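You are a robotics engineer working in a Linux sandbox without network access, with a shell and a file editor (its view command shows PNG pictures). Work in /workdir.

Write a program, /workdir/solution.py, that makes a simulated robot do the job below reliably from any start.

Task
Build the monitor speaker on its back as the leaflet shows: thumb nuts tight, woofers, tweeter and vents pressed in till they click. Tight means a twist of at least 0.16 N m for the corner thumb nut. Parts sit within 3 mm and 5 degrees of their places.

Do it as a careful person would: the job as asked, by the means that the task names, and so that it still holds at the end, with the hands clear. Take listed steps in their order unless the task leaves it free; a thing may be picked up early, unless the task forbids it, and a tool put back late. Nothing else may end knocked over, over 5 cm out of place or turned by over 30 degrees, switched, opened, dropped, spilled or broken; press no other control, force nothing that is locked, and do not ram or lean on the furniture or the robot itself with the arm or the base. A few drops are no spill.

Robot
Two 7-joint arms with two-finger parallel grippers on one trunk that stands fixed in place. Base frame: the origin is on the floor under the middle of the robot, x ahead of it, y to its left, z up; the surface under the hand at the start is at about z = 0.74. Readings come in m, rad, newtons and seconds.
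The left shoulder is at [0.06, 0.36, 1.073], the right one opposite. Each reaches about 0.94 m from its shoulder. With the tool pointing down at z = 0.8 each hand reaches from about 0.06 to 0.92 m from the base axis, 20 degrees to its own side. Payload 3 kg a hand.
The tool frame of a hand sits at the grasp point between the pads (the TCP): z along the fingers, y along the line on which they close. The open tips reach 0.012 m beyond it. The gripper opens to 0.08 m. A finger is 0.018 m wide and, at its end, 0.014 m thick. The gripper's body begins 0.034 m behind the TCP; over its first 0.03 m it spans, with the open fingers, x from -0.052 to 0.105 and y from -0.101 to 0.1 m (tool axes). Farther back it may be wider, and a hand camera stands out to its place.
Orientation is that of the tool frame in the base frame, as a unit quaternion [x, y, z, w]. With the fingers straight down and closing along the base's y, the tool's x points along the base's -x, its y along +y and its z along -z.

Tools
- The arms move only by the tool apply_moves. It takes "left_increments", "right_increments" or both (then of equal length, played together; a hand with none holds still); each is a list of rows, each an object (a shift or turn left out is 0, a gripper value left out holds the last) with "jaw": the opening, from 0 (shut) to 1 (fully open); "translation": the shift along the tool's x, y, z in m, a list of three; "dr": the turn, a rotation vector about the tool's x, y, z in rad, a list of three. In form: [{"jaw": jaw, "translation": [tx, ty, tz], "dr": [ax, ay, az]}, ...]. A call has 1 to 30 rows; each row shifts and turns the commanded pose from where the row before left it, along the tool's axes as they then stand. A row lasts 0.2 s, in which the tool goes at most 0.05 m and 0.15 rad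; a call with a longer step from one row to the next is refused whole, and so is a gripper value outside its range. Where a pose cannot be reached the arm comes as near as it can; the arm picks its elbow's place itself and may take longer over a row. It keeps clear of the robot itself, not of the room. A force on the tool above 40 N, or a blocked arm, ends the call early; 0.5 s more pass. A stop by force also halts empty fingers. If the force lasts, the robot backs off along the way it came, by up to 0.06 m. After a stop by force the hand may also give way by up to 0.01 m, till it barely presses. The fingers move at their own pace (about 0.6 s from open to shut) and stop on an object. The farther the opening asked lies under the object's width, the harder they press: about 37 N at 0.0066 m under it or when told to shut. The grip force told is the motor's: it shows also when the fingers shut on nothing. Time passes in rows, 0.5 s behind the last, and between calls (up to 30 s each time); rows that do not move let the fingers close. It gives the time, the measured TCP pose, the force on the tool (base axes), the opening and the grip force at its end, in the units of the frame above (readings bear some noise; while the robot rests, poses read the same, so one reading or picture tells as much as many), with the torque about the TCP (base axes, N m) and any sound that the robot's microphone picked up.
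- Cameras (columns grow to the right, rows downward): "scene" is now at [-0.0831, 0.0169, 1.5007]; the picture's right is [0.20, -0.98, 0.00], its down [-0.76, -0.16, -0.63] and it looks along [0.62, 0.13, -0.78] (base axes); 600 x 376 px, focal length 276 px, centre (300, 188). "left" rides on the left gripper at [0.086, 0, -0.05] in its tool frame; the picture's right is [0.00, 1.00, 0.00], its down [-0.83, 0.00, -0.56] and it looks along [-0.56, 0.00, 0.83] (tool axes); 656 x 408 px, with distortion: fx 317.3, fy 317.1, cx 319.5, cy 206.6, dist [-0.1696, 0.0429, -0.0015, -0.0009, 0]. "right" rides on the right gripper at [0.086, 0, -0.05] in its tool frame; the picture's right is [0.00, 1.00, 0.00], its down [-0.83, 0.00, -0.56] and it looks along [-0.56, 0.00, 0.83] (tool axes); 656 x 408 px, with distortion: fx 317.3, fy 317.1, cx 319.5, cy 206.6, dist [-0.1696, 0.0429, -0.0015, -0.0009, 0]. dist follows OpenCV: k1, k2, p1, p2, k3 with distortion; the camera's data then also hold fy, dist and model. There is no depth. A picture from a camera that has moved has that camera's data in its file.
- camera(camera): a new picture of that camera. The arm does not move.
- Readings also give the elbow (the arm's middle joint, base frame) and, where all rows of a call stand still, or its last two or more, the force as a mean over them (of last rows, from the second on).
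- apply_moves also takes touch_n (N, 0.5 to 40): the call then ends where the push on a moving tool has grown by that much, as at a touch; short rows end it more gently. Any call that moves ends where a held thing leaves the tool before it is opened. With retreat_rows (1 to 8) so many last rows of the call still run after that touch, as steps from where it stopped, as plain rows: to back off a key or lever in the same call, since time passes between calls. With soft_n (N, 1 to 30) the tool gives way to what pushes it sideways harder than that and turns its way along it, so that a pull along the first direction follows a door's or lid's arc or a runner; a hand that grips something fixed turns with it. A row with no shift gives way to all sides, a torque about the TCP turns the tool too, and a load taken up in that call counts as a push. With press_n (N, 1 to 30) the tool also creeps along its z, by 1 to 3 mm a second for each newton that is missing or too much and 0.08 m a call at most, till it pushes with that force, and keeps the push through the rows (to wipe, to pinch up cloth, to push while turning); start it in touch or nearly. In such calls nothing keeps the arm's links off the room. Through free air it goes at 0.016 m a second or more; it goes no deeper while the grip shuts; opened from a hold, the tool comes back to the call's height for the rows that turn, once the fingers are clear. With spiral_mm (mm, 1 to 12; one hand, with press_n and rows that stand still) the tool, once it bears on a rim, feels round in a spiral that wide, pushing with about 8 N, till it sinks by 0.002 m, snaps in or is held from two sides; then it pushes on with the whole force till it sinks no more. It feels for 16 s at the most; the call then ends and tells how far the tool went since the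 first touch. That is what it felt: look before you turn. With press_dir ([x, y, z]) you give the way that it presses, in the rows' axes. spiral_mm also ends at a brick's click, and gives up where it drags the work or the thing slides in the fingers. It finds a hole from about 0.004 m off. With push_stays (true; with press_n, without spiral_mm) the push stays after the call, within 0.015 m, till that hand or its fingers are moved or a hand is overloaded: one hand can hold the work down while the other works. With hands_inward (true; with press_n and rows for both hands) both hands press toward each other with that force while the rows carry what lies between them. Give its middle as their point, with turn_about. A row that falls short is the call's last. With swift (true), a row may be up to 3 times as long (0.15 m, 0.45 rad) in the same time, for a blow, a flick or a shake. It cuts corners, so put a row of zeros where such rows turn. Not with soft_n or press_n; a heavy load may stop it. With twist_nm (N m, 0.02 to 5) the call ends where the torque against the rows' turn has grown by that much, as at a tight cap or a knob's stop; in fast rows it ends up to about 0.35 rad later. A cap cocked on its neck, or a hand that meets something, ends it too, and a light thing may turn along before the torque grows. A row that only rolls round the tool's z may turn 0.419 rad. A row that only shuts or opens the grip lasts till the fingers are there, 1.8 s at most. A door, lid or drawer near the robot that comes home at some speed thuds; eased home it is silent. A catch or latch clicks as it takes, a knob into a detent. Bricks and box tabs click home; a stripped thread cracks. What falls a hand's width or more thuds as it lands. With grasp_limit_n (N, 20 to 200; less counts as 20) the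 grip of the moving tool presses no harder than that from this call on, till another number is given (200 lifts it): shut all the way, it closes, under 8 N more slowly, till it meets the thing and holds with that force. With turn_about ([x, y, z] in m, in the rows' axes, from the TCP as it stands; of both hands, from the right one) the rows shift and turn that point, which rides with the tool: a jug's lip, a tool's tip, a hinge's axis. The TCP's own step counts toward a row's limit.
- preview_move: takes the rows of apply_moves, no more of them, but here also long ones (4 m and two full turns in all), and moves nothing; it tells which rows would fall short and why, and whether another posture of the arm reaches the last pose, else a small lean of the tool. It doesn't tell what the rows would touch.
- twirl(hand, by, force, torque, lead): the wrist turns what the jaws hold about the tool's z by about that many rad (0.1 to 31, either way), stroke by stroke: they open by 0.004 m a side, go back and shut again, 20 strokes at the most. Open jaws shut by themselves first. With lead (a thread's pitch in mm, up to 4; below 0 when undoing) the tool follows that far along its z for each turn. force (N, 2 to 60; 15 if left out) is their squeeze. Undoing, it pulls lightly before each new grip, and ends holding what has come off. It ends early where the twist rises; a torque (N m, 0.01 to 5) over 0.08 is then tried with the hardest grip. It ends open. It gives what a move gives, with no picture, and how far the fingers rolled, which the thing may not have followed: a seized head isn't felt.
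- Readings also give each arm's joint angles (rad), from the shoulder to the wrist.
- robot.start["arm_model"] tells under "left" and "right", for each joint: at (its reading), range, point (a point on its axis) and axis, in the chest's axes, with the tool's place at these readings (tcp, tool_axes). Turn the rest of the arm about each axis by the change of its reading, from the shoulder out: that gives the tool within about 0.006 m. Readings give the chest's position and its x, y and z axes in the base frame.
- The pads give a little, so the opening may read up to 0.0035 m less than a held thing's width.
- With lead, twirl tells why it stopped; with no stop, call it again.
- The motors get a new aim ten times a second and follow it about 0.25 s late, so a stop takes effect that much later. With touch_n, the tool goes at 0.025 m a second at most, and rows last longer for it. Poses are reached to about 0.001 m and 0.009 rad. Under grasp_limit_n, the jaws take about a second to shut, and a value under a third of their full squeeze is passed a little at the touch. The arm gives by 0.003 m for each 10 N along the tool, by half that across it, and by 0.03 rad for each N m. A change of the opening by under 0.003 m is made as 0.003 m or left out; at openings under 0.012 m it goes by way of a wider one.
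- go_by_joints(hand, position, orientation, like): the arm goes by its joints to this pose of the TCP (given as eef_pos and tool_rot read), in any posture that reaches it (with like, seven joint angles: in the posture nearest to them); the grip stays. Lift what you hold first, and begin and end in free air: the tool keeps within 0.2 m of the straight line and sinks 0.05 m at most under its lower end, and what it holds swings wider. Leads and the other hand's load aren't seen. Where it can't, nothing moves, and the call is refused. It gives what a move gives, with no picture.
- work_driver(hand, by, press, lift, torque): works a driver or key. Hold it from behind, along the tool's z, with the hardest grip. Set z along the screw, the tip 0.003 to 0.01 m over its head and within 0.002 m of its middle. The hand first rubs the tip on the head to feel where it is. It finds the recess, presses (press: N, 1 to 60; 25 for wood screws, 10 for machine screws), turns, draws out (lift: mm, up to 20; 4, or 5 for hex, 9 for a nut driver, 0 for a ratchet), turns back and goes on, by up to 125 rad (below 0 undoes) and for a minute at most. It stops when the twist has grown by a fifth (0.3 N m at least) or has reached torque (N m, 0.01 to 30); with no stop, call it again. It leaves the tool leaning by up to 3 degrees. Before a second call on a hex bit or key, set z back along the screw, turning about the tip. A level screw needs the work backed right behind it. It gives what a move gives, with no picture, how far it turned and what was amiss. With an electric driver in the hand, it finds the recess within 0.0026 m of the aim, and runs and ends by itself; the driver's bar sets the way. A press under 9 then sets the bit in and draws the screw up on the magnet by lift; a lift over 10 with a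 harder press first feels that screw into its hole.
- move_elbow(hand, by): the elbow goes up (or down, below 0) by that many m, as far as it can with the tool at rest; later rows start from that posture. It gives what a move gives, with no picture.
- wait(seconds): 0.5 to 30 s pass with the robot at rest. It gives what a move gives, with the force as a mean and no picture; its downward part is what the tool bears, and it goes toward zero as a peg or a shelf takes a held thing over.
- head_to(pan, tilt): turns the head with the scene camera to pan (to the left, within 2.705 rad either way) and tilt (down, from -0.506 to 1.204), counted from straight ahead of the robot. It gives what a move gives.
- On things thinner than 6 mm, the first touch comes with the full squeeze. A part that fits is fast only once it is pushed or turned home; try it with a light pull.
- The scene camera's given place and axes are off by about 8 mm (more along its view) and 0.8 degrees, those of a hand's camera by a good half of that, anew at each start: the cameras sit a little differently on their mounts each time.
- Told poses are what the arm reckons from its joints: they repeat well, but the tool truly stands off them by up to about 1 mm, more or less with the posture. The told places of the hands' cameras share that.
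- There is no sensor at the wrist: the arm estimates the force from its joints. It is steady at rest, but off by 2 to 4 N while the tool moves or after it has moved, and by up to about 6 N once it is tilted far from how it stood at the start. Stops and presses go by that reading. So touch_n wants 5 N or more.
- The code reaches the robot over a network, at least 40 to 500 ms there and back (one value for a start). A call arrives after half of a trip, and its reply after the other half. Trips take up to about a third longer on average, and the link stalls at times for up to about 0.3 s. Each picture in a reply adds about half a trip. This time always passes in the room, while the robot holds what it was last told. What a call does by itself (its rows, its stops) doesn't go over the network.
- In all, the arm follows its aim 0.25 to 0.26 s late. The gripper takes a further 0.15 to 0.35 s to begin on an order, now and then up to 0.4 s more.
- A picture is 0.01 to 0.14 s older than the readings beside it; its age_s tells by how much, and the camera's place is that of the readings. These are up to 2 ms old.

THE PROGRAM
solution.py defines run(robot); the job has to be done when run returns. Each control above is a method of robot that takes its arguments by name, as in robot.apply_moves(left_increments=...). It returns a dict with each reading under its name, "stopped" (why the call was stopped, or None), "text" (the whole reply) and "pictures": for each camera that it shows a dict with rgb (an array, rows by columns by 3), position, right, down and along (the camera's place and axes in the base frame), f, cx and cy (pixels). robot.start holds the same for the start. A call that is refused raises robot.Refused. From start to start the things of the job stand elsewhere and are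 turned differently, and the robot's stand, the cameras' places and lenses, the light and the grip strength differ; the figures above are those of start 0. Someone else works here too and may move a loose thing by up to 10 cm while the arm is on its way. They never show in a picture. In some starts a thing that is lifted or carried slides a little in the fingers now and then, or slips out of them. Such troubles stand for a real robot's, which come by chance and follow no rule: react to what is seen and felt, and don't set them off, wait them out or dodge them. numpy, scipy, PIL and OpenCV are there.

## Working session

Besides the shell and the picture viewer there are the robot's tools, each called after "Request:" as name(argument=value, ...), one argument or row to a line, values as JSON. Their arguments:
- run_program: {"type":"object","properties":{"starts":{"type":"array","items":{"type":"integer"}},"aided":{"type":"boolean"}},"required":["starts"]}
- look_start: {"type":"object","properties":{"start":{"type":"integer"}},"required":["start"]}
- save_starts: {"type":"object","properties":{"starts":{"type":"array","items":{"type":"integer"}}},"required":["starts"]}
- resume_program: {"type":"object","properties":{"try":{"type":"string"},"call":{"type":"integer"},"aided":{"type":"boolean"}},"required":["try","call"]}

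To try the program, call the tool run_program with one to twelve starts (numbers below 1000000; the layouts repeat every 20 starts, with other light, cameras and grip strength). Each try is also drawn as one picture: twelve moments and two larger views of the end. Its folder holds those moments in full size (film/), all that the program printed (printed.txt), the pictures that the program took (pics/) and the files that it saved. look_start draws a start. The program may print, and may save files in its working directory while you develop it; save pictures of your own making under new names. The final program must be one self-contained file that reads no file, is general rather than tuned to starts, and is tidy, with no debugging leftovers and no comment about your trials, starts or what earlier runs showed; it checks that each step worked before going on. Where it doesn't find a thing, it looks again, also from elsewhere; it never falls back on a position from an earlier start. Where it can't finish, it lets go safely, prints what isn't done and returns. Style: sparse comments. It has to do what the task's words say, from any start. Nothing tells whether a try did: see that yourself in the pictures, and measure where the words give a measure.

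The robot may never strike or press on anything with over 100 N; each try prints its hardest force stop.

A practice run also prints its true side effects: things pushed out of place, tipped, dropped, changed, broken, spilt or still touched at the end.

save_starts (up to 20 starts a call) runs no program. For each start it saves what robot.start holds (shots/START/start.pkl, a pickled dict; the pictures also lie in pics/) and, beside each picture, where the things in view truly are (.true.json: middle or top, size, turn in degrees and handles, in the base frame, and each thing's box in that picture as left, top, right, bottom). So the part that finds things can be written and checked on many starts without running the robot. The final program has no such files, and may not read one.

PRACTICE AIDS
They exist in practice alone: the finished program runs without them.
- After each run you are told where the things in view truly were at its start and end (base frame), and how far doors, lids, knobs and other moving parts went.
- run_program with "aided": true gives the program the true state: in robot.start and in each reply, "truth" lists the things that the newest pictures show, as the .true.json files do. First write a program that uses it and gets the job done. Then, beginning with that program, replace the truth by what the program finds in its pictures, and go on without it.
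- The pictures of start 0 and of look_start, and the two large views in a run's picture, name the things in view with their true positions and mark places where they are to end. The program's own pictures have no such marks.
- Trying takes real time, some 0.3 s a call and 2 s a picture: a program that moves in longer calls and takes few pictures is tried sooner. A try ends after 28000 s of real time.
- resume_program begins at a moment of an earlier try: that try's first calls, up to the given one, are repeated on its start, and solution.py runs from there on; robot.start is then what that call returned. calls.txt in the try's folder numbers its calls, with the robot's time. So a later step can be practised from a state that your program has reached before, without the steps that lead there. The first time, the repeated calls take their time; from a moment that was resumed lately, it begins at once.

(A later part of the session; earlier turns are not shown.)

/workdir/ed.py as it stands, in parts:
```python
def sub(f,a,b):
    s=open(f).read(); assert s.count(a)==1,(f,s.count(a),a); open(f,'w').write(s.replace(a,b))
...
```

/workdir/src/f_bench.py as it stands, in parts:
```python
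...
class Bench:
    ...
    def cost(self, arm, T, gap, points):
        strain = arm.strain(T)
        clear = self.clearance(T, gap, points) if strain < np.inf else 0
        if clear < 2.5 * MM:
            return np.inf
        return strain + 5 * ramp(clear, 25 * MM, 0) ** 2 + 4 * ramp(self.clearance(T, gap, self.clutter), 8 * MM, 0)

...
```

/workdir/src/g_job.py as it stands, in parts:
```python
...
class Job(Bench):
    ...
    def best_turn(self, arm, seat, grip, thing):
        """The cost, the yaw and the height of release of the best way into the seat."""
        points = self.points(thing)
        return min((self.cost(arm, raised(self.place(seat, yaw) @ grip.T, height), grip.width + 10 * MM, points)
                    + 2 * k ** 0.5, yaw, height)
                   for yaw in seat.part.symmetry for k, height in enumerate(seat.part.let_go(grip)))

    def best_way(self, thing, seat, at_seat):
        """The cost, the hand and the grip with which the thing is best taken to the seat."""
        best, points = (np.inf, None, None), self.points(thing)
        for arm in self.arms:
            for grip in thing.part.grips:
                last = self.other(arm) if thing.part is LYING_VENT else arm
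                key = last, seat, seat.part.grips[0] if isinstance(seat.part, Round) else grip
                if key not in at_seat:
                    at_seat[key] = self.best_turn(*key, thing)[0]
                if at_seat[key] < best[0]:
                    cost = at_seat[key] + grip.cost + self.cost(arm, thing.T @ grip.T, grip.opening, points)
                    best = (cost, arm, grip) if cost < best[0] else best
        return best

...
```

```bash
cd /workdir && cat src/a_geom.py src/b_vision.py; cat t_j1.py dev_common.py ed.py build.sh
```

```text
"""Builds the monitor speaker on its back, step by step as the leaflet shows."""
from contextlib import contextmanager
from functools import cached_property
from itertools import islice

import cv2
import numpy as np
from scipy.optimize import linear_sum_assignment
from scipy.spatial.transform import Rotation

DEG = np.pi / 180
MM = 1e-3
UP = np.array([0.0, 0.0, 1.0])
DOWN = np.diag([-1.0, 1.0, -1.0])
TABLE = 0.74


# ---------------------------------------------------------------- geometry

def rot(vector):
    return cv2.Rodrigues(np.asarray(vector, float))[0]


def rotvec(R):
    return Rotation.from_matrix(R).as_rotvec()


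def rz(angle):
    return rot([0, 0, angle])


def pose(p=(0, 0, 0), R=None):
    T = np.eye(4)
    T[:3, 3] = p
    if R is not None:
        T[:3, :3] = R
    return T


def flat(x, y, z, yaw=0.0):
    return pose([x, y, z], rz(yaw))


def inv(T):
    return pose(-T[:3, :3].T @ T[:3, 3], T[:3, :3].T)


def apply(T, points):
    return np.asarray(points, float) @ T[:3, :3].T + T[:3, 3]


def nudge(T, step):
    """T shifted and turned along its own axes."""
    return T @ pose(step[:3], rot(step[3:]))


def shifted(T, by):
    return pose(T[:3, 3] + by, T[:3, :3])


def raised(T, height):
    return shifted(T, height * UP)


def offset(a, b):
    """The shift and the turn that lead from pose a to pose b, along a's axes."""
    step = inv(a) @ b
    return np.r_[step[:3, 3], rotvec(step[:3, :3])]


def tilt_of(T):
    return np.arccos(np.clip(abs(T[2, 2]), 0, 1))


def yaw_of(T):
    return np.arctan2(T[1, 0], T[0, 0])


def wrap(angle, period=2 * np.pi):
    return (angle + period / 2) % period - period / 2


def norm(v):
    return float(np.linalg.norm(v))


def unit(v):
    v = np.asarray(v, float)
    return v / np.maximum(np.linalg.norm(v, axis=-1, keepdims=True), 1e-12)


class Solid:
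    """A box, or a cylinder along its z, for sight lines and clearances."""

    def __init__(self, T, half, round=False):
        self.T, self.half, self.round = T, np.asarray(half, float), round

    def moved(self, T):
        return Solid(T @ self.T, self.half, self.round)

    def distance(self, points):
        q = np.abs(apply(inv(self.T), points))
        if self.round:
            q = np.stack([np.hypot(q[..., 0], q[..., 1]), q[..., 2]], -1) - self.half[1:]
        else:
            q = q - self.half
        return np.linalg.norm(np.maximum(q, 0), axis=-1) + np.minimum(q.max(-1), 0)

    def hides(self, points, eye, margin):
        back = inv(self.T)
        p = apply(back, points)
        d = apply(back, eye) - p
        d[np.abs(d) < 1e-9] = 1e-9
        half = self.half + margin
        a, b = (-half - p) / d, (half - p) / d
        enter, leave = np.minimum(a, b), np.maximum(a, b)
        if self.round:
            dd, pd = (d[:, :2] ** 2).sum(1), (p[:, :2] * d[:, :2]).sum(1)
            root = np.sqrt(np.maximum(pd ** 2 - dd * ((p[:, :2] ** 2).sum(1) - half[0] ** 2), 0))
            enter[:, :2], leave[:, :2] = ((-pd - root) / dd)[:, None], ((-pd + root) / dd)[:, None]
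        return np.maximum(enter.max(1), 0) < np.minimum(leave.min(1), 1)

    def surface(self, spacing=0.006):
        axes = [np.linspace(-h, h, int(2 * h / spacing) + 2) for h in self.half]
        p = np.stack(np.meshgrid(*axes), -1).reshape(-1, 3)
        p = p[(np.abs(p) > self.half - 1e-9).any(1)]
        if self.round:
            p[:, :2] *= np.minimum(1, self.half[0] / (np.hypot(p[:, 0], p[:, 1]) + 1e-9))[:, None]
        return apply(self.T, p)


def box(x0, x1, y0, y1, z0, z1):
    """From millimetres, as are all the shapes below."""
    low, high = np.array([x0, y0, z0]) * MM, np.array([x1, y1, z1]) * MM
    return Solid(pose((low + high) / 2), np.abs(high - low) / 2)


def drum(radius, z0, z1, x=0, y=0):
    return Solid(pose(np.array([x, y, (z0 + z1) / 2]) * MM), np.array([radius, radius, (z1 - z0) / 2]) * MM, True)


def fingers(gap):
    g = gap / 2 / MM
    return [part for s in (-1, 1) for part in (
        box(-9, 9, s * g, s * (g + 14), -8, 12),
        box(-10, 10, s * (g + 7), s * (g + 19), -20, -8),
        box(-11, 11, s * (g + 7), s * (g + 27), -38, -20))]


HAND_BODY = [box(-21, 21, -101, 101, -50, -36), box(-29, 29, -102, 102, -105, -50),
             box(-52, -30, -21, 21, -90, -44), box(66, 105, -13, 13, -72, -34),
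             box(28, 70, -6, 6, -100, -60), drum(50, -270, -105)]


# ---------------------------------------------------------------- pictures

class View:
    """A picture with its camera's corrected pose and the solids that block its sight."""

    def __init__(self, picture, lens_fix=None, tool=None, gap=None, white=None):
        u, _, vt = np.linalg.svd(np.array([picture['right'], picture['down'], picture['along']]).T)
        self.told = pose(picture['position'], u @ vt)
        self.T = self.told if lens_fix is None else self.told @ lens_fix
        self.focal = np.array([picture['f'], picture.get('fy', picture['f'])])
        self.centre = np.array([picture['cx'], picture['cy']])
        self.dist = np.array(picture.get('dist', np.zeros(5)))
        self.rgb = picture['rgb'].astype(np.float32)
        self.size = np.array(self.rgb.shape[1::-1])
        self.tool = tool
        self.blockers = [] if tool is None else [s.moved(tool) for s in fingers(gap)]
        self.carried = []
        self.white = self.table_colour() if white is None else white

    @property
    def eye(self):
        return self.T[:3, 3]

    def image(self, blur=0.0):
        """Colours relative to the table's, which is 1, 1, 1."""
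        rgb = cv2.GaussianBlur(self.rgb, (0, 0), blur) if blur > 0.3 else self.rgb
        return rgb / self.white.astype(np.float32)

    def grain(self, p):
        """The pixels that count as one at the point p: more than one where it is near."""
        return np.clip(0.5 * MM * self.focal[0] / norm(p - self.eye), 1, 2.5)

    def project(self, points, T=None):
        T = self.T if T is None else T
        q = (np.asarray(points, float) - T[:3, 3]) @ T[:3, :3]
        z = np.maximum(q[..., 2], 1e-3)
        x, y = q[..., 0] / z, q[..., 1] / z
        r2 = np.minimum(x * x + y * y, 4)
        k1, k2, p1, p2, k3 = self.dist
        g = 1 + r2 * (k1 + r2 * (k2 + r2 * k3))
        return self.centre + self.focal * np.stack([
            x * g + 2 * p1 * x * y + p2 * (r2 + 2 * x * x),
            y * g + p1 * (r2 + 2 * y * y) + 2 * p2 * x * y], -1)

    def inside(self, uv, border=3):
        return ((uv >= border) & (uv <= self.size - 1 - border)).all(-1)

    def sees(self, points, solids=()):
        seen = self.inside(self.project(points))
        for solid in [*self.blockers, *solids]:
            seen[seen] = ~solid.hides(points[seen], self.eye, 1.5 * MM)
        return seen

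    def table_colour(self):
        x, y = np.meshgrid(np.arange(0.36, 0.72, 0.01), np.arange(-0.42, 0.42, 0.01))
        points = np.c_[x.ravel(), y.ravel(), np.full(x.size, TABLE)]
        points = points[self.sees(points)]
        colours = sample(self.rgb, self.project(points)[:, None])[:, 0] if len(points) > 50 \
            else self.rgb[::8, ::8].reshape(-1, 3)
        white = np.median(colours, 0)
        for width in (0.3, 0.2, 0.15, 0.15):
            d = np.log((colours + 1) / (white + 1))
            weight = np.exp(-(d.mean(1) / width) ** 2 - (np.ptp(d, axis=1) / (width / 2)) ** 2) + 1e-9
            white = weight @ colours / weight.sum()
        return np.maximum(white, 5)


def sample(image, uv, how=cv2.INTER_LINEAR):
    uv = np.asarray(uv, np.float32)
    grid = uv.reshape(-1, uv.shape[-2], 2)
    parts = [cv2.remap(image, g[..., 0], g[..., 1], how, borderMode=cv2.BORDER_REPLICATE)
             for g in np.split(grid, range(30000, len(grid), 30000))]
    return np.concatenate(parts).reshape(uv.shape[:-1] + image.shape[2:])


# An edge is a row of point, tangent, outward direction and the change of colour outward.
DARK = np.ones(3) / 3
LIGHT = -DARK
ANY = np.zeros(3)


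def edge_rows(points, tangents, outward, colour):
    columns = np.broadcast_arrays(np.asarray(points) * MM, tangents, outward, colour)
    return np.hstack(columns).astype(float)


def ring(radius, z, colour, x=0, y=0, n=32):
    a = (np.arange(n) + 0.5) * 2 * np.pi / n
    out = np.c_[np.cos(a), np.sin(a), 0 * a]
    return edge_rows([x, y, z] + radius * out, np.cross(UP, out), out, colour)


def segment(a, b, outward, colour, spacing=4, least=2):
    a, b = np.array(a, float), np.array(b, float)
    n = max(least, int(norm(b - a) / spacing))
    t = (np.arange(n)[:, None] + 1) / (n + 1)
    return edge_rows(a + t * (b - a), unit(b - a), unit(outward), colour)


def drum_edges(solid, eye, colour, crease=None, n=32):
    """The outline of a cylinder seen from the eye, and its near rim if crease is given."""
    centre, (radius, _, half) = solid.T[:3, 3] / MM, solid.half / MM
    e = eye / MM - centre
    rows = []
    for s in (-1, 1):
        rim = ring(radius, centre[2] + s * half, colour, *centre[:2], n=n)
        wall_seen, face_seen = rim[:, 6:8] @ e[:2] > radius, s * e[2] > half
        if crease is not None and face_seen:
            rows.append(np.c_[rim[wall_seen, :9], np.tile(crease, (wall_seen.sum(), 1))])
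        rim[:, 8] = 0 if face_seen else s
        rim[:, 6:8] *= face_seen
        rows.append(rim[wall_seen != face_seen])
        if norm(e[:2]) > 1.5 * radius:
            a = np.arctan2(e[1], e[0]) + s * np.arccos(radius / norm(e[:2]))
            out = np.array([np.cos(a), np.sin(a), 0])
            foot = centre + radius * out
            rows.append(segment(foot - half * UP, foot + half * UP, out, colour, 6 * radius / n))
    return np.vstack(rows)


def box_edges(solid, eye, colour, crease=None, spacing=4, rounding=0, least=2):
    """The outline of a box seen from the eye, and its inner edges if crease is given."""
    centre, half = solid.T[:3, 3] / MM, solid.half / MM - rounding
    e, axes = eye / MM - centre, np.eye(3)
    rows = [np.zeros((0, 12))]
    for i, j, k in ((0, 1, 2), (1, 2, 0), (2, 0, 1)):
        for a in (-1, 1):
            for b in (-1, 1):
                first, second = a * e[j] > half[j] + rounding, b * e[k] > half[k] + rounding
                kind = colour if first != second else crease if first else None
                if kind is None:
                    continue
                middle, along = a * half[j] * axes[j] + b * half[k] * axes[k], half[i] * axes[i]
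                out = b * axes[k] if first else a * axes[j]
                bulge = unit(a * axes[j] + b * axes[k])
                if first != second:
                    across = unit(np.cross(axes[i], e - middle))
                    bulge = across * np.sign(across @ out)
                middle = centre + middle + rounding * bulge
                rows.append(segment(middle - along, middle + along, out, kind, spacing, least))
    return np.vstack(rows)


def placed_edges(view, part, T, solids):
    """The part's edges that the view can see, with their places and outward normals in it."""
    eye = apply(inv(T), view.eye)
    edges = part.edges(eye)
    for solid in part.solids:
        edges = edges[~solid.hides(edges[:, :3], eye, -0.6 * MM)]
    edges = edges[view.sees(apply(T, edges[:, :3]), solids)]
    uv, along, out = (view.project(apply(T, edges[:, :3] + 1e-4 * d))
                      for d in (0, edges[:, 3:6], edges[:, 6:9]))
    normal = unit(along - uv)[:, ::-1] * [1, -1]
    normal *= np.sign(((out - uv) * normal).sum(1))[:, None]
    return edges, uv, normal


def contrast(change, colour):
    either = np.sqrt((change ** 2).mean(-1))
    return np.where(colour.any(-1), (change * colour).sum(-1), either)


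def find_edges(image, edges, uv, normal, reach):
    """Offsets along the normals to the nearest strong edges, and which of them are clear."""
    s = np.arange(-reach - 1.5, reach + 1.51, 0.5)
    line = uv[:, None] + s[:, None] * normal[:, None]
    along = normal[:, None, ::-1] * [1, -1]
    profile = sum(sample(image, line + k * along, cv2.INTER_CUBIC) for k in (-1.2, 0, 1.2)) / 3
    slope = contrast(profile[:, 2:] - profile[:, :-2], edges[:, None, 9:])
    a, b, c, s = slope[:, :-2], slope[:, 1:-1], slope[:, 2:], s[2:-2]
    merit = np.where((b >= a) & (b >= c), np.sqrt(np.maximum(b, 0)) * np.exp(-0.5 * (s / reach) ** 2), 0)
    pick = np.arange(len(uv)), merit.argmax(1)
    a, b, c = a[pick], b[pick], c[pick]
    shift = s[pick[1]] + 0.25 * (a - c) / np.minimum(a - 2 * b + c, -1e-6)
    return shift, (merit[pick] > 0) & (b > 0.025)


def solve(residuals, x, scale, prior, rounds=4):
    """Robust least squares, with the given spread about zero for each unknown."""
    for _ in range(rounds):
        r = residuals(x)
        J = np.array([residuals(x + 1e-6 * e) - r for e in np.eye(len(x))]).T / 1e-6
        w = 1 / (scale ** 2 + r ** 2)
        information = J.T @ (J * w[:, None]) + np.diag(prior ** -2.0)
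        x = x - np.linalg.solve(information, J.T @ (w * r) + x / prior ** 2)
    return x


class Fit:
    """A pose, with the share and the count of the part's visible edge points that agree with it."""

    def __init__(self, T, share=0.0, count=0, marks=None):
        self.T, self.share, self.count, self.marks = T, share, count, marks

    def shows(self, part, strictness=1.0):
        return self.share >= strictness * part.least and self.count >= 12


ON_TABLE = (20, 20, 0, 0, 0, 20)
FREE = (20, 20, 20, 20, 20, 20)


def fit(view, part, T, freedom=ON_TABLE, solids=(), about=None):
    """Settles the part's edges on those of the picture.

    The freedom is in mm and degrees, along the base's axes or those of the pose named by about."""
    about = pose(T[:3, 3]) if about is None else about
    prior = np.array(freedom) * np.repeat([MM, DEG], 3)
    basis, prior = np.eye(6)[prior > 0], prior[prior > 0]
    local, grain = inv(about) @ T, view.grain(T[:3, 3])
    x, image = np.zeros(len(prior)), view.image(0.8 * (grain - 1) ** 0.5)

    def at(x):
        return nudge(about, x @ basis) @ local

    def residuals(x):
        return ((view.project(apply(at(x), points)) - marks) * across).sum(1) / grain

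    for reach in (4, 2.5, 1.5):
        edges, uv, normal = placed_edges(view, part, at(x), solids)
        if len(edges) < 8:
            return Fit(T)
        shift, clear = find_edges(image, edges, uv, grain * normal, reach)
        points, marks, across = edges[clear, :3], (uv + grain * shift[:, None] * normal)[clear], normal[clear]
        if len(points) < 8:
            return Fit(T)
        x = solve(residuals, x, 0.25 * reach, prior)
    count = int((np.abs(residuals(x)) < 0.8).sum())
    return Fit(at(x), count / len(edges), count, (view, points, marks, across))


def search(view, part, guesses, shifts, solids=()):
    """The best match of the part's edges among the guessed poses, each tried at all the shifts."""
    grain = view.grain(guesses[0][:3, 3])
    best, image = (-1.0, guesses[0]), view.image(0.8 * (grain - 1) ** 0.5)
    for T in guesses:
        edges, uv, normal = placed_edges(view, part, T, solids)
        if len(edges) < 8:
            continue
        keep = np.linspace(0, len(edges) - 1, min(len(edges), 160)).astype(int)
        edges, normal = edges[keep], 1.3 * grain * normal[keep]
        uv = view.project(apply(T, edges[:, :3]) + shifts[:, None])
        change = sample(image, uv + normal) - sample(image, uv - normal)
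        score = (np.tanh(contrast(change, edges[:, 9:]) / 0.2) * view.inside(uv)).sum(1) / (len(edges) + 10)
        if score.max() > best[0]:
            best = score.max(), shifted(T, shifts[score.argmax()])
    return best[1]


def lattice(radius, step, first=(1, 0, 0), second=(0, 1, 0)):
    a, b = np.meshgrid(*[np.arange(-radius, radius + step / 2, step)] * 2)
    keep = np.hypot(a, b) <= radius * 1.05
    return np.outer(a[keep], first) + np.outer(b[keep], second)


def locate(view, part, T, radius=0.008, turn=0.0, freedom=ON_TABLE, solids=()):
    """Finds a part that stands within the radius and the turn of the pose T."""
    step = max(1.5 * norm(view.eye - T[:3, 3]) / view.focal[0], 0.7 * MM, radius / 12)
    n = int(turn * part.radius / step / 1.3)
    guesses = [pose(T[:3, 3], rz(a) @ T[:3, :3]) for a in np.arange(-n, n + 1) * turn / max(n, 1)]
    return fit(view, part, search(view, part, guesses, lattice(radius, step), solids), freedom, solids)


def locate_held(view, part, T, tool, freedom, solids=()):
    """Finds a part in the fingers. It counts as having slid from T only where that fits clearly better."""
    best = fit(view, part, T, freedom, solids, tool)
    for slide, pivot in ((4 * MM, 6 * DEG), (12 * MM, 24 * DEG)):
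        if best.share < 0.75:
            step = max(1.5 * norm(view.eye - tool[:3, 3]) / view.focal[0], 0.7 * MM, slide / 10)
            n = int(pivot * part.radius / step / 1.5)
            turns = np.arange(-n, n + 1) * pivot / max(n, 1)
            guesses = [nudge(tool, [0, 0, 0, 0, a, 0]) @ inv(tool) @ T for a in turns]
            guess = search(view, part, guesses, lattice(slide, step, tool[:3, 0], tool[:3, 2]), solids)
            found = fit(view, part, guess, freedom, solids, tool)
            if found.share > best.share + 0.1 and found.count > best.count:
                best = found
    return best


def calibrate(fits):
    """A hand camera's true place on its mount, from fits of one resting flat part."""
    start = fits[0].T
    start = flat(*start[:2, 3], BAFFLE_REST, yaw_of(start))

    def residuals(x):
        T = nudge(start, [*x[6:9], 0, 0, x[9]])
        return np.concatenate([((v.project(apply(T, p), nudge(v.told, x[:6])) - uv) * n).sum(1)
                               for v, p, uv, n in (f.marks for f in fits)])

    x = np.zeros(10)
    prior = np.array([6 * MM] * 3 + [0.6 * DEG] * 3 + [0.05, 0.05, 0.05 * MM, 0.2])
    for scale in (8, 2, 1):
        x = solve(residuals, x, scale, prior, 5)
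    errors = np.abs(residuals(x))
    ends = np.cumsum([len(f.marks[1]) for f in fits])[:-1]
    worst = max(np.median(e) for e in np.split(errors, ends))
    return nudge(np.eye(4), x[:6]), nudge(start, [*x[6:9], 0, 0, x[9]]), worst
# offline: study + planning on the datasets
from lib import *
import time
class FakeRobot:
    start=pickle.load(open('shots/0/start.pkl','rb'))
def studied(k):
    j=Job(FakeRobot); f='v/study%d.pkl'%k
    if not os.path.exists(f):
        d=dataset(DATA[k]); V=[]
        for v in d['views']:
            if v['tag']=='survey':
                a=j.arms[v['side']=='right']; a.lens_fix=inv(v['view'].told)@v['view'].T; a.white=v['view'].white; V.append((a,v['view']))
        j.study(V)
        nm=lambda p:[k for k,v in globals().items() if v is p and k.isupper()][0]
        pickle.dump((d['name'],j.speaker.T,j.rack.T,j.leaflet.T,[(nm(t.part),t.T,t.slot) for t in j.loose],j.clutter,j.room),open(f,'wb'))
    j.name,S,R,L,loose,j.clutter,j.room=pickle.load(open(f,'rb'))
    j.loose=[Thing(globals()[n],T,s) for n,T,s in loose]
    j.speaker=Thing(Speaker(),S); j.leaflet=Thing(LEAFLET,L); j.rack=Thing(Rack([(t.part,t.slot) for t in j.loose if t.slot is not None]),R)
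    return j
def why(j,arm,T,gap,but):
    o=['str%.3f wr%.0f'%(arm.stretch(T),arm.wrist(T[:3,3],yaw_and_lean(T)[0])/DEG)]
    for t in j.things(but):
        c=j.clearance(T,gap,apply(t.T,t.part.points))
        if c<.012: o.append('%s %.1f'%(t.part.name.split()[-1],c*1e3))
    return ' '.join(o)
if __name__=='__main__':
  for k in map(int,sys.argv[1:]):
    t0=time.time(); j=studied(k); out=['%d %s'%(k,j.name)]; notes=[]
    for step in STEPS:
        if step[0].part is LONG_BOARD:
            rec=[]; j.pick=lambda a,t,g:(rec.append((a,t,g)),True)[1]
            def sd(a,T):
                a,t,g=rec[-1]; out.append('RELAY(early %s %s cl%.1f w%.0f lean%.0f %s->%s)'%(t.part.name,a.side,1e3*j.clearance(t.T@g.T,g.opening,j.points(t)),g.width*1e3,tilt_of(t.T@g.T)/DEG,t.p[:2].round(2),T[:2,3].round(2))); t.T=T
            j.set_down=sd; j.make_room()
        for seat in sorted(step, key=lambda seat: -j.arms[0].stretch(j.place(seat))):
            at={}; t=j.choose(seat,at); c,a,g=j.best_way(t,seat,at); W=a
            if W: s='%s%s%.1f%s'%(seat.part.name.split()[-1][:3],a.side[0].upper(),c,'^'*(g.cost>0))
            else:
                rec=[]; j.pick=lambda a,t,g:(rec.append((a,g)),True)[1]; j.set_down=lambda a,T:rec.append(T)
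                try: j.relay(t,seat); s='RELAY(%s %s cl%.1f w%.0f lean%.0f %s->%s)'%(seat.part.name,rec[0][0].side,1e3*j.clearance(t.T@rec[0][1].T,rec[0][1].opening,j.points(t)),rec[0][1].width*1e3,tilt_of(t.T@rec[0][1].T)/DEG,t.p[:2].round(2),rec[1][:2,3].round(2))
                except Trouble as e:
                    s='FAIL(%s)'%(seat.part.name); notes.append('%s at %s seat %s: %s'%(seat.part.name,t.p[:2],j.place(seat)[:2,3],{(a.side[0],seat.part.grips.index(g)):round(float(c),1) for (a,s_,g),c in at.items() if s_ is seat}))
                    if min(at.values())==np.inf:
                      for a in j.arms:
                        for g in seat.part.grips[:4]:
                            T=raised(j.place(seat)@g.T,seat.part.let_go(g)[-1])
                            if a.stretch(T)<.85: notes.append('   %s %s'%(a.side,why(j,a,T,g.width+.01,t)))
            if W and isinstance(seat.part,Board):
                s+='h%.0f'%(j.best_turn(a,seat,g,t)[2]*1e3); G=j.place(seat,j.best_turn(a,seat,g,t)[1])@g.T; a.readings[a.side+'_eef_pos']=G[:3,3]; a.load=t
                try: s+='w%.0f'%wrap((yaw_and_lean(j.watch_from(a,j.place(seat)))[0]-yaw_of(j.place(seat)))/DEG-90,180)
                except Trouble: s+='NOWATCH'
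                a.load=None
            out.append(s); j.loose.remove(t); j.filled.append(seat); j.speaker.part=Speaker(j.filled)
    print(*out,'%.0fs'%(time.time()-t0)); [print('    ',n) for n in notes]


import pickle,os,time,traceback,builtins
np.set_printoptions(precision=2,suppress=True,linewidth=170)
LOG=open('log.txt','w'); NPIC=[0]; NCALL=[0]; JOB=[None]; QUIET=[0]
def log(*a): builtins.print(*a,file=LOG,flush=True)
def print(*a):
    log('PRINT',*a)
    if a[0]!='inspect': builtins.print(*a)
def pstr(T): return '%s %s'%((T[:3,3]*1e3).round(1),(rotvec(T[:3,:3])/DEG).round(1))
def pid(p): return ('speaker',[ALLSEATS.index(s) for s in p.filled]) if isinstance(p,Speaker) else ('rack',[(b.T,b.half) for b in p.solids]) if isinstance(p,Rack) else ('pad',p.block.half[:2]*1e3) if isinstance(p,Pad) and p is not PAD else [k for k,v in globals().items() if v is p and k.isupper()][0]
ALLSEATS=[s for st in STEPS for s in st]
def keep(view,item=None):
    os.makedirs('dbg',exist_ok=True)
    if not hasattr(view,'n'):
        NPIC[0]+=1; view.n=NPIC[0]; view.items=[]
    if item: view.items.append((pid(item[0]),item[1],[(b.T,b.half,b.round) for b in item[2]]))
    pickle.dump(dict(pic=view.pic,fix=inv(view.told)@view.T,tool=view.tool,gap=view.gap,white=view.white,items=view.items[-3:],side=view.side),open('dbg/%03d.pkl'%view.n,'wb'))
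    return view.n
_call=Arm.call
def call(a,control,**k):
    NCALL[0]+=1
    try: r=_call(a,control,**k)
    except Trouble as t: log('  #%d'%NCALL[0],control,'TROUBLE',t,a.pose[:3,3]*1e3,a.readings['text'].split('head pan')[-1][22:].replace('\n','|')); raise
    if control=='camera': a.lastpic=r['pictures'][a.side]
    else:
        extra=r['text'].split('head pan')[-1].split('\n',1)[1:]; extra=extra[0].replace('\n',' | ') if extra else ''
        extra=extra.replace('; the commanded pose now lies on the row\'s line, as far along as the tool got','').replace('the force on the tool changed by as much as was asked','TOUCH')
        n=len(k.get(a.side+'_increments',()))
        log('  #%d %.0fs'%(NCALL[0],r['t']),a.side[0],control if not n else 'x%d'%n,' '.join('%s=%.3g'%(x[:5],y) for x,y in k.items() if isinstance(y,(int,float))),(a.pose[:3,3]*1e3).round(1),'%.1f'%(yaw_and_lean(a.pose)[0]/DEG),np.round(a.read('force')),'g%.1f %.0fN'%(a.gap*1e3,a.read('finger_force')),extra)
    return r
Arm.call=call
_look=Arm.look
def look(a):
    v=_look(a); v.pic=a.lastpic; v.gap=a.gap; v.side=a.side; keep(v); return v
Arm.look=look
_locate,_held=locate,locate_held
def locate(view,part,T,radius=0.008,turn=0.0,freedom=ON_TABLE,solids=()):
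    f=_locate(view,part,T,radius,turn,freedom,solids)
    if not QUIET[0]: log(' loc',keep(view,(part,f.T,solids)),part.name,(f.T[:3,3]-T[:3,3])*1e3,rotvec(f.T[:3,:3]@T[:3,:3].T)/DEG,'%.2f n%d'%(f.share,f.count))
    return f
def locate_held(view,part,T,tool,freedom,solids=()):
    f=_held(view,part,T,tool,freedom,solids)
    log(' held',keep(view,(part,f.T,solids)),part.name,pstr(inv(tool)@f.T@inv(T)@tool),'%.2f n%d'%(f.share,f.count)); return f
_find=Plan.find
def find(s,part,count=1):
    QUIET[0]=1; r=_find(s,part,count); QUIET[0]=0
    log(' find',part.name,count,[(T[:2,3].round(3).tolist(),round(yaw_of(T)/DEG)) for T in r]); return r
Plan.find=find
def save_state(j):
    def th(t): return t and (pid(t.part),t.T,t.slot)
    os.makedirs('state',exist_ok=True)
    pickle.dump(dict(arms=[(a.lens_fix,a.white,a.aim) for a in j.arms],speaker=j.speaker.T,rack=j.rack.T,leaflet=j.leaflet and j.leaflet.T,loose=[th(t) for t in j.loose],filled=[ALLSEATS.index(s) for s in j.filled],clutter=j.clutter,room=j.room),open('state/%d.pkl'%NCALL[0],'wb'))
def traced(cls,name):
    f=getattr(cls,name)
    def g(s,*a,**k):
        if name=='fill': save_state(s); log('======',NCALL[0],a[0].part.name,a[0].T[:2,3]*1e3)
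        else: log('--',name,*[x.side if isinstance(x,Arm) else x.part.name if isinstance(x,Thing) else '' for x in a])
        r=f(s,*a,**k)
        if name in('watch','sway_down','calibrate'): log('   ->',r*1e3 if name=='watch' else r,pstr(inv(s.speaker.T)@a[0].load.T) if name!='calibrate' else pstr(a[0].lens_fix))
        return r
    setattr(cls,name,g)
for n in 'fill pick relay hand_over approach aim_at sway_down watch tighten inspect press_home look_for survey set_down calibrate'.split(): traced(Job,n)
RESUME=None
_begin=Job.begin
def begin(j):
    if not RESUME: return _begin(j)
    d=pickle.load(open('/workdir/runs/%s/state/%d.pkl'%RESUME,'rb')); NCALL[0]=RESUME[1]
    for a,x in zip(j.arms,d['arms']): a.lens_fix,a.white,a.aim=x
    j.filled=[ALLSEATS[i] for i in d['filled']]; j.speaker=Thing(Speaker(j.filled),d['speaker']); j.rack=Thing(Rack([]),d['rack'])
    j.leaflet=None if d['leaflet'] is None else Thing(LEAFLET,d['leaflet']); j.loose=[Thing(globals()[p],T,s) for p,T,s in d['loose']]; j.clutter,j.room=d['clutter'],d['room']
    f=Job.fill; Job.fill=lambda s,seat: None if seat in s.filled else f(s,seat)
Job.begin=begin
_run=run
def run(robot):
    t=time.time()
    try: _run(robot)
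    except Exception: log(traceback.format_exc()); builtins.print(traceback.format_exc()[-600:])
    log('real %.0f'%(time.time()-t))
def sub(f,a,b):
    s=open(f).read(); assert s.count(a)==1,(f,s.count(a),a); open(f,'w').write(s.replace(a,b))
def between(f,a,b,new):
    s=open(f).read(); i=s.index(a); k=s.index(b,i); open(f,'w').write(s[:i]+new+s[k:])
A,B,C,D,E,F,G=['/workdir/src/'+n+'.py' for n in 'a_geom b_vision c_parts d_find e_arm f_bench g_job'.split()]
#!/bin/sh
cd /workdir; cat src/*.py dev_common.py "$@" > solution.py; python -m py_compile solution.py
```

```bash
cd /workdir && python - <<'E'
from ed import *
sub(G,"at_seat[key] = self.best_turn(*key, thing)[0]","at_seat[key] = self.best_turn(*key, thing)[0] + grip.cost")
sub(G,"cost = at_seat[key] + grip.cost + self.cost(","cost = at_seat[key] + self.cost(")
E
time python t_j1.py 4 8
```

```text
4 25 boaL0.2 padL3.2 RELAY(damping pad left cl5.6 w52 lean0 [0.8  0.34]->[0.5  0.48]) RELAY(early thumb nut right cl10.3 w22 lean15 [0.77 0.02]->[ 0.68 -0.1 ]) boaL3.8h0w40 boaL2.3h0w30 boaL0.8h0w0 boaL0.7h0w-10 bafL0.4 nutL2.0 nutL1.1 nutR2.1 nutL2.7 tweL3.0 venR1.2 venR2.2 wooR1.3 RELAY(woofer right cl45.0 w58 lean27 [ 0.88 -0.09]->[ 0.68 -0.08]) 8s
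8 33 boaL0.2 padL3.1 RELAY(damping pad left cl20.7 w60 lean27 [0.69 0.25]->[ 0.48 -0.08]) RELAY(early thumb nut left cl11.9 w22 lean15 [ 0.57 -0.05]->[ 0.54 -0.1 ]) RELAY(early bass vent left cl10.7 w44 lean0 [0.67 0.06]->[ 0.46 -0.06]) boaL3.7h0w30 boaL3.6h0w30 boaL0.8h0w0 boaL0.8h0w0 bafL0.5 nutR1.0 nutR1.0 nutL1.1 nutL1.0 tweR0.1 venR2.6 venL1.5 wooR0.1 wooR1.4 13s
real	0m21.829s
user	0m21.555s
sys	0m0.343s
```

```bash
cd /workdir && ./build.sh
```

```text
(no output)
```

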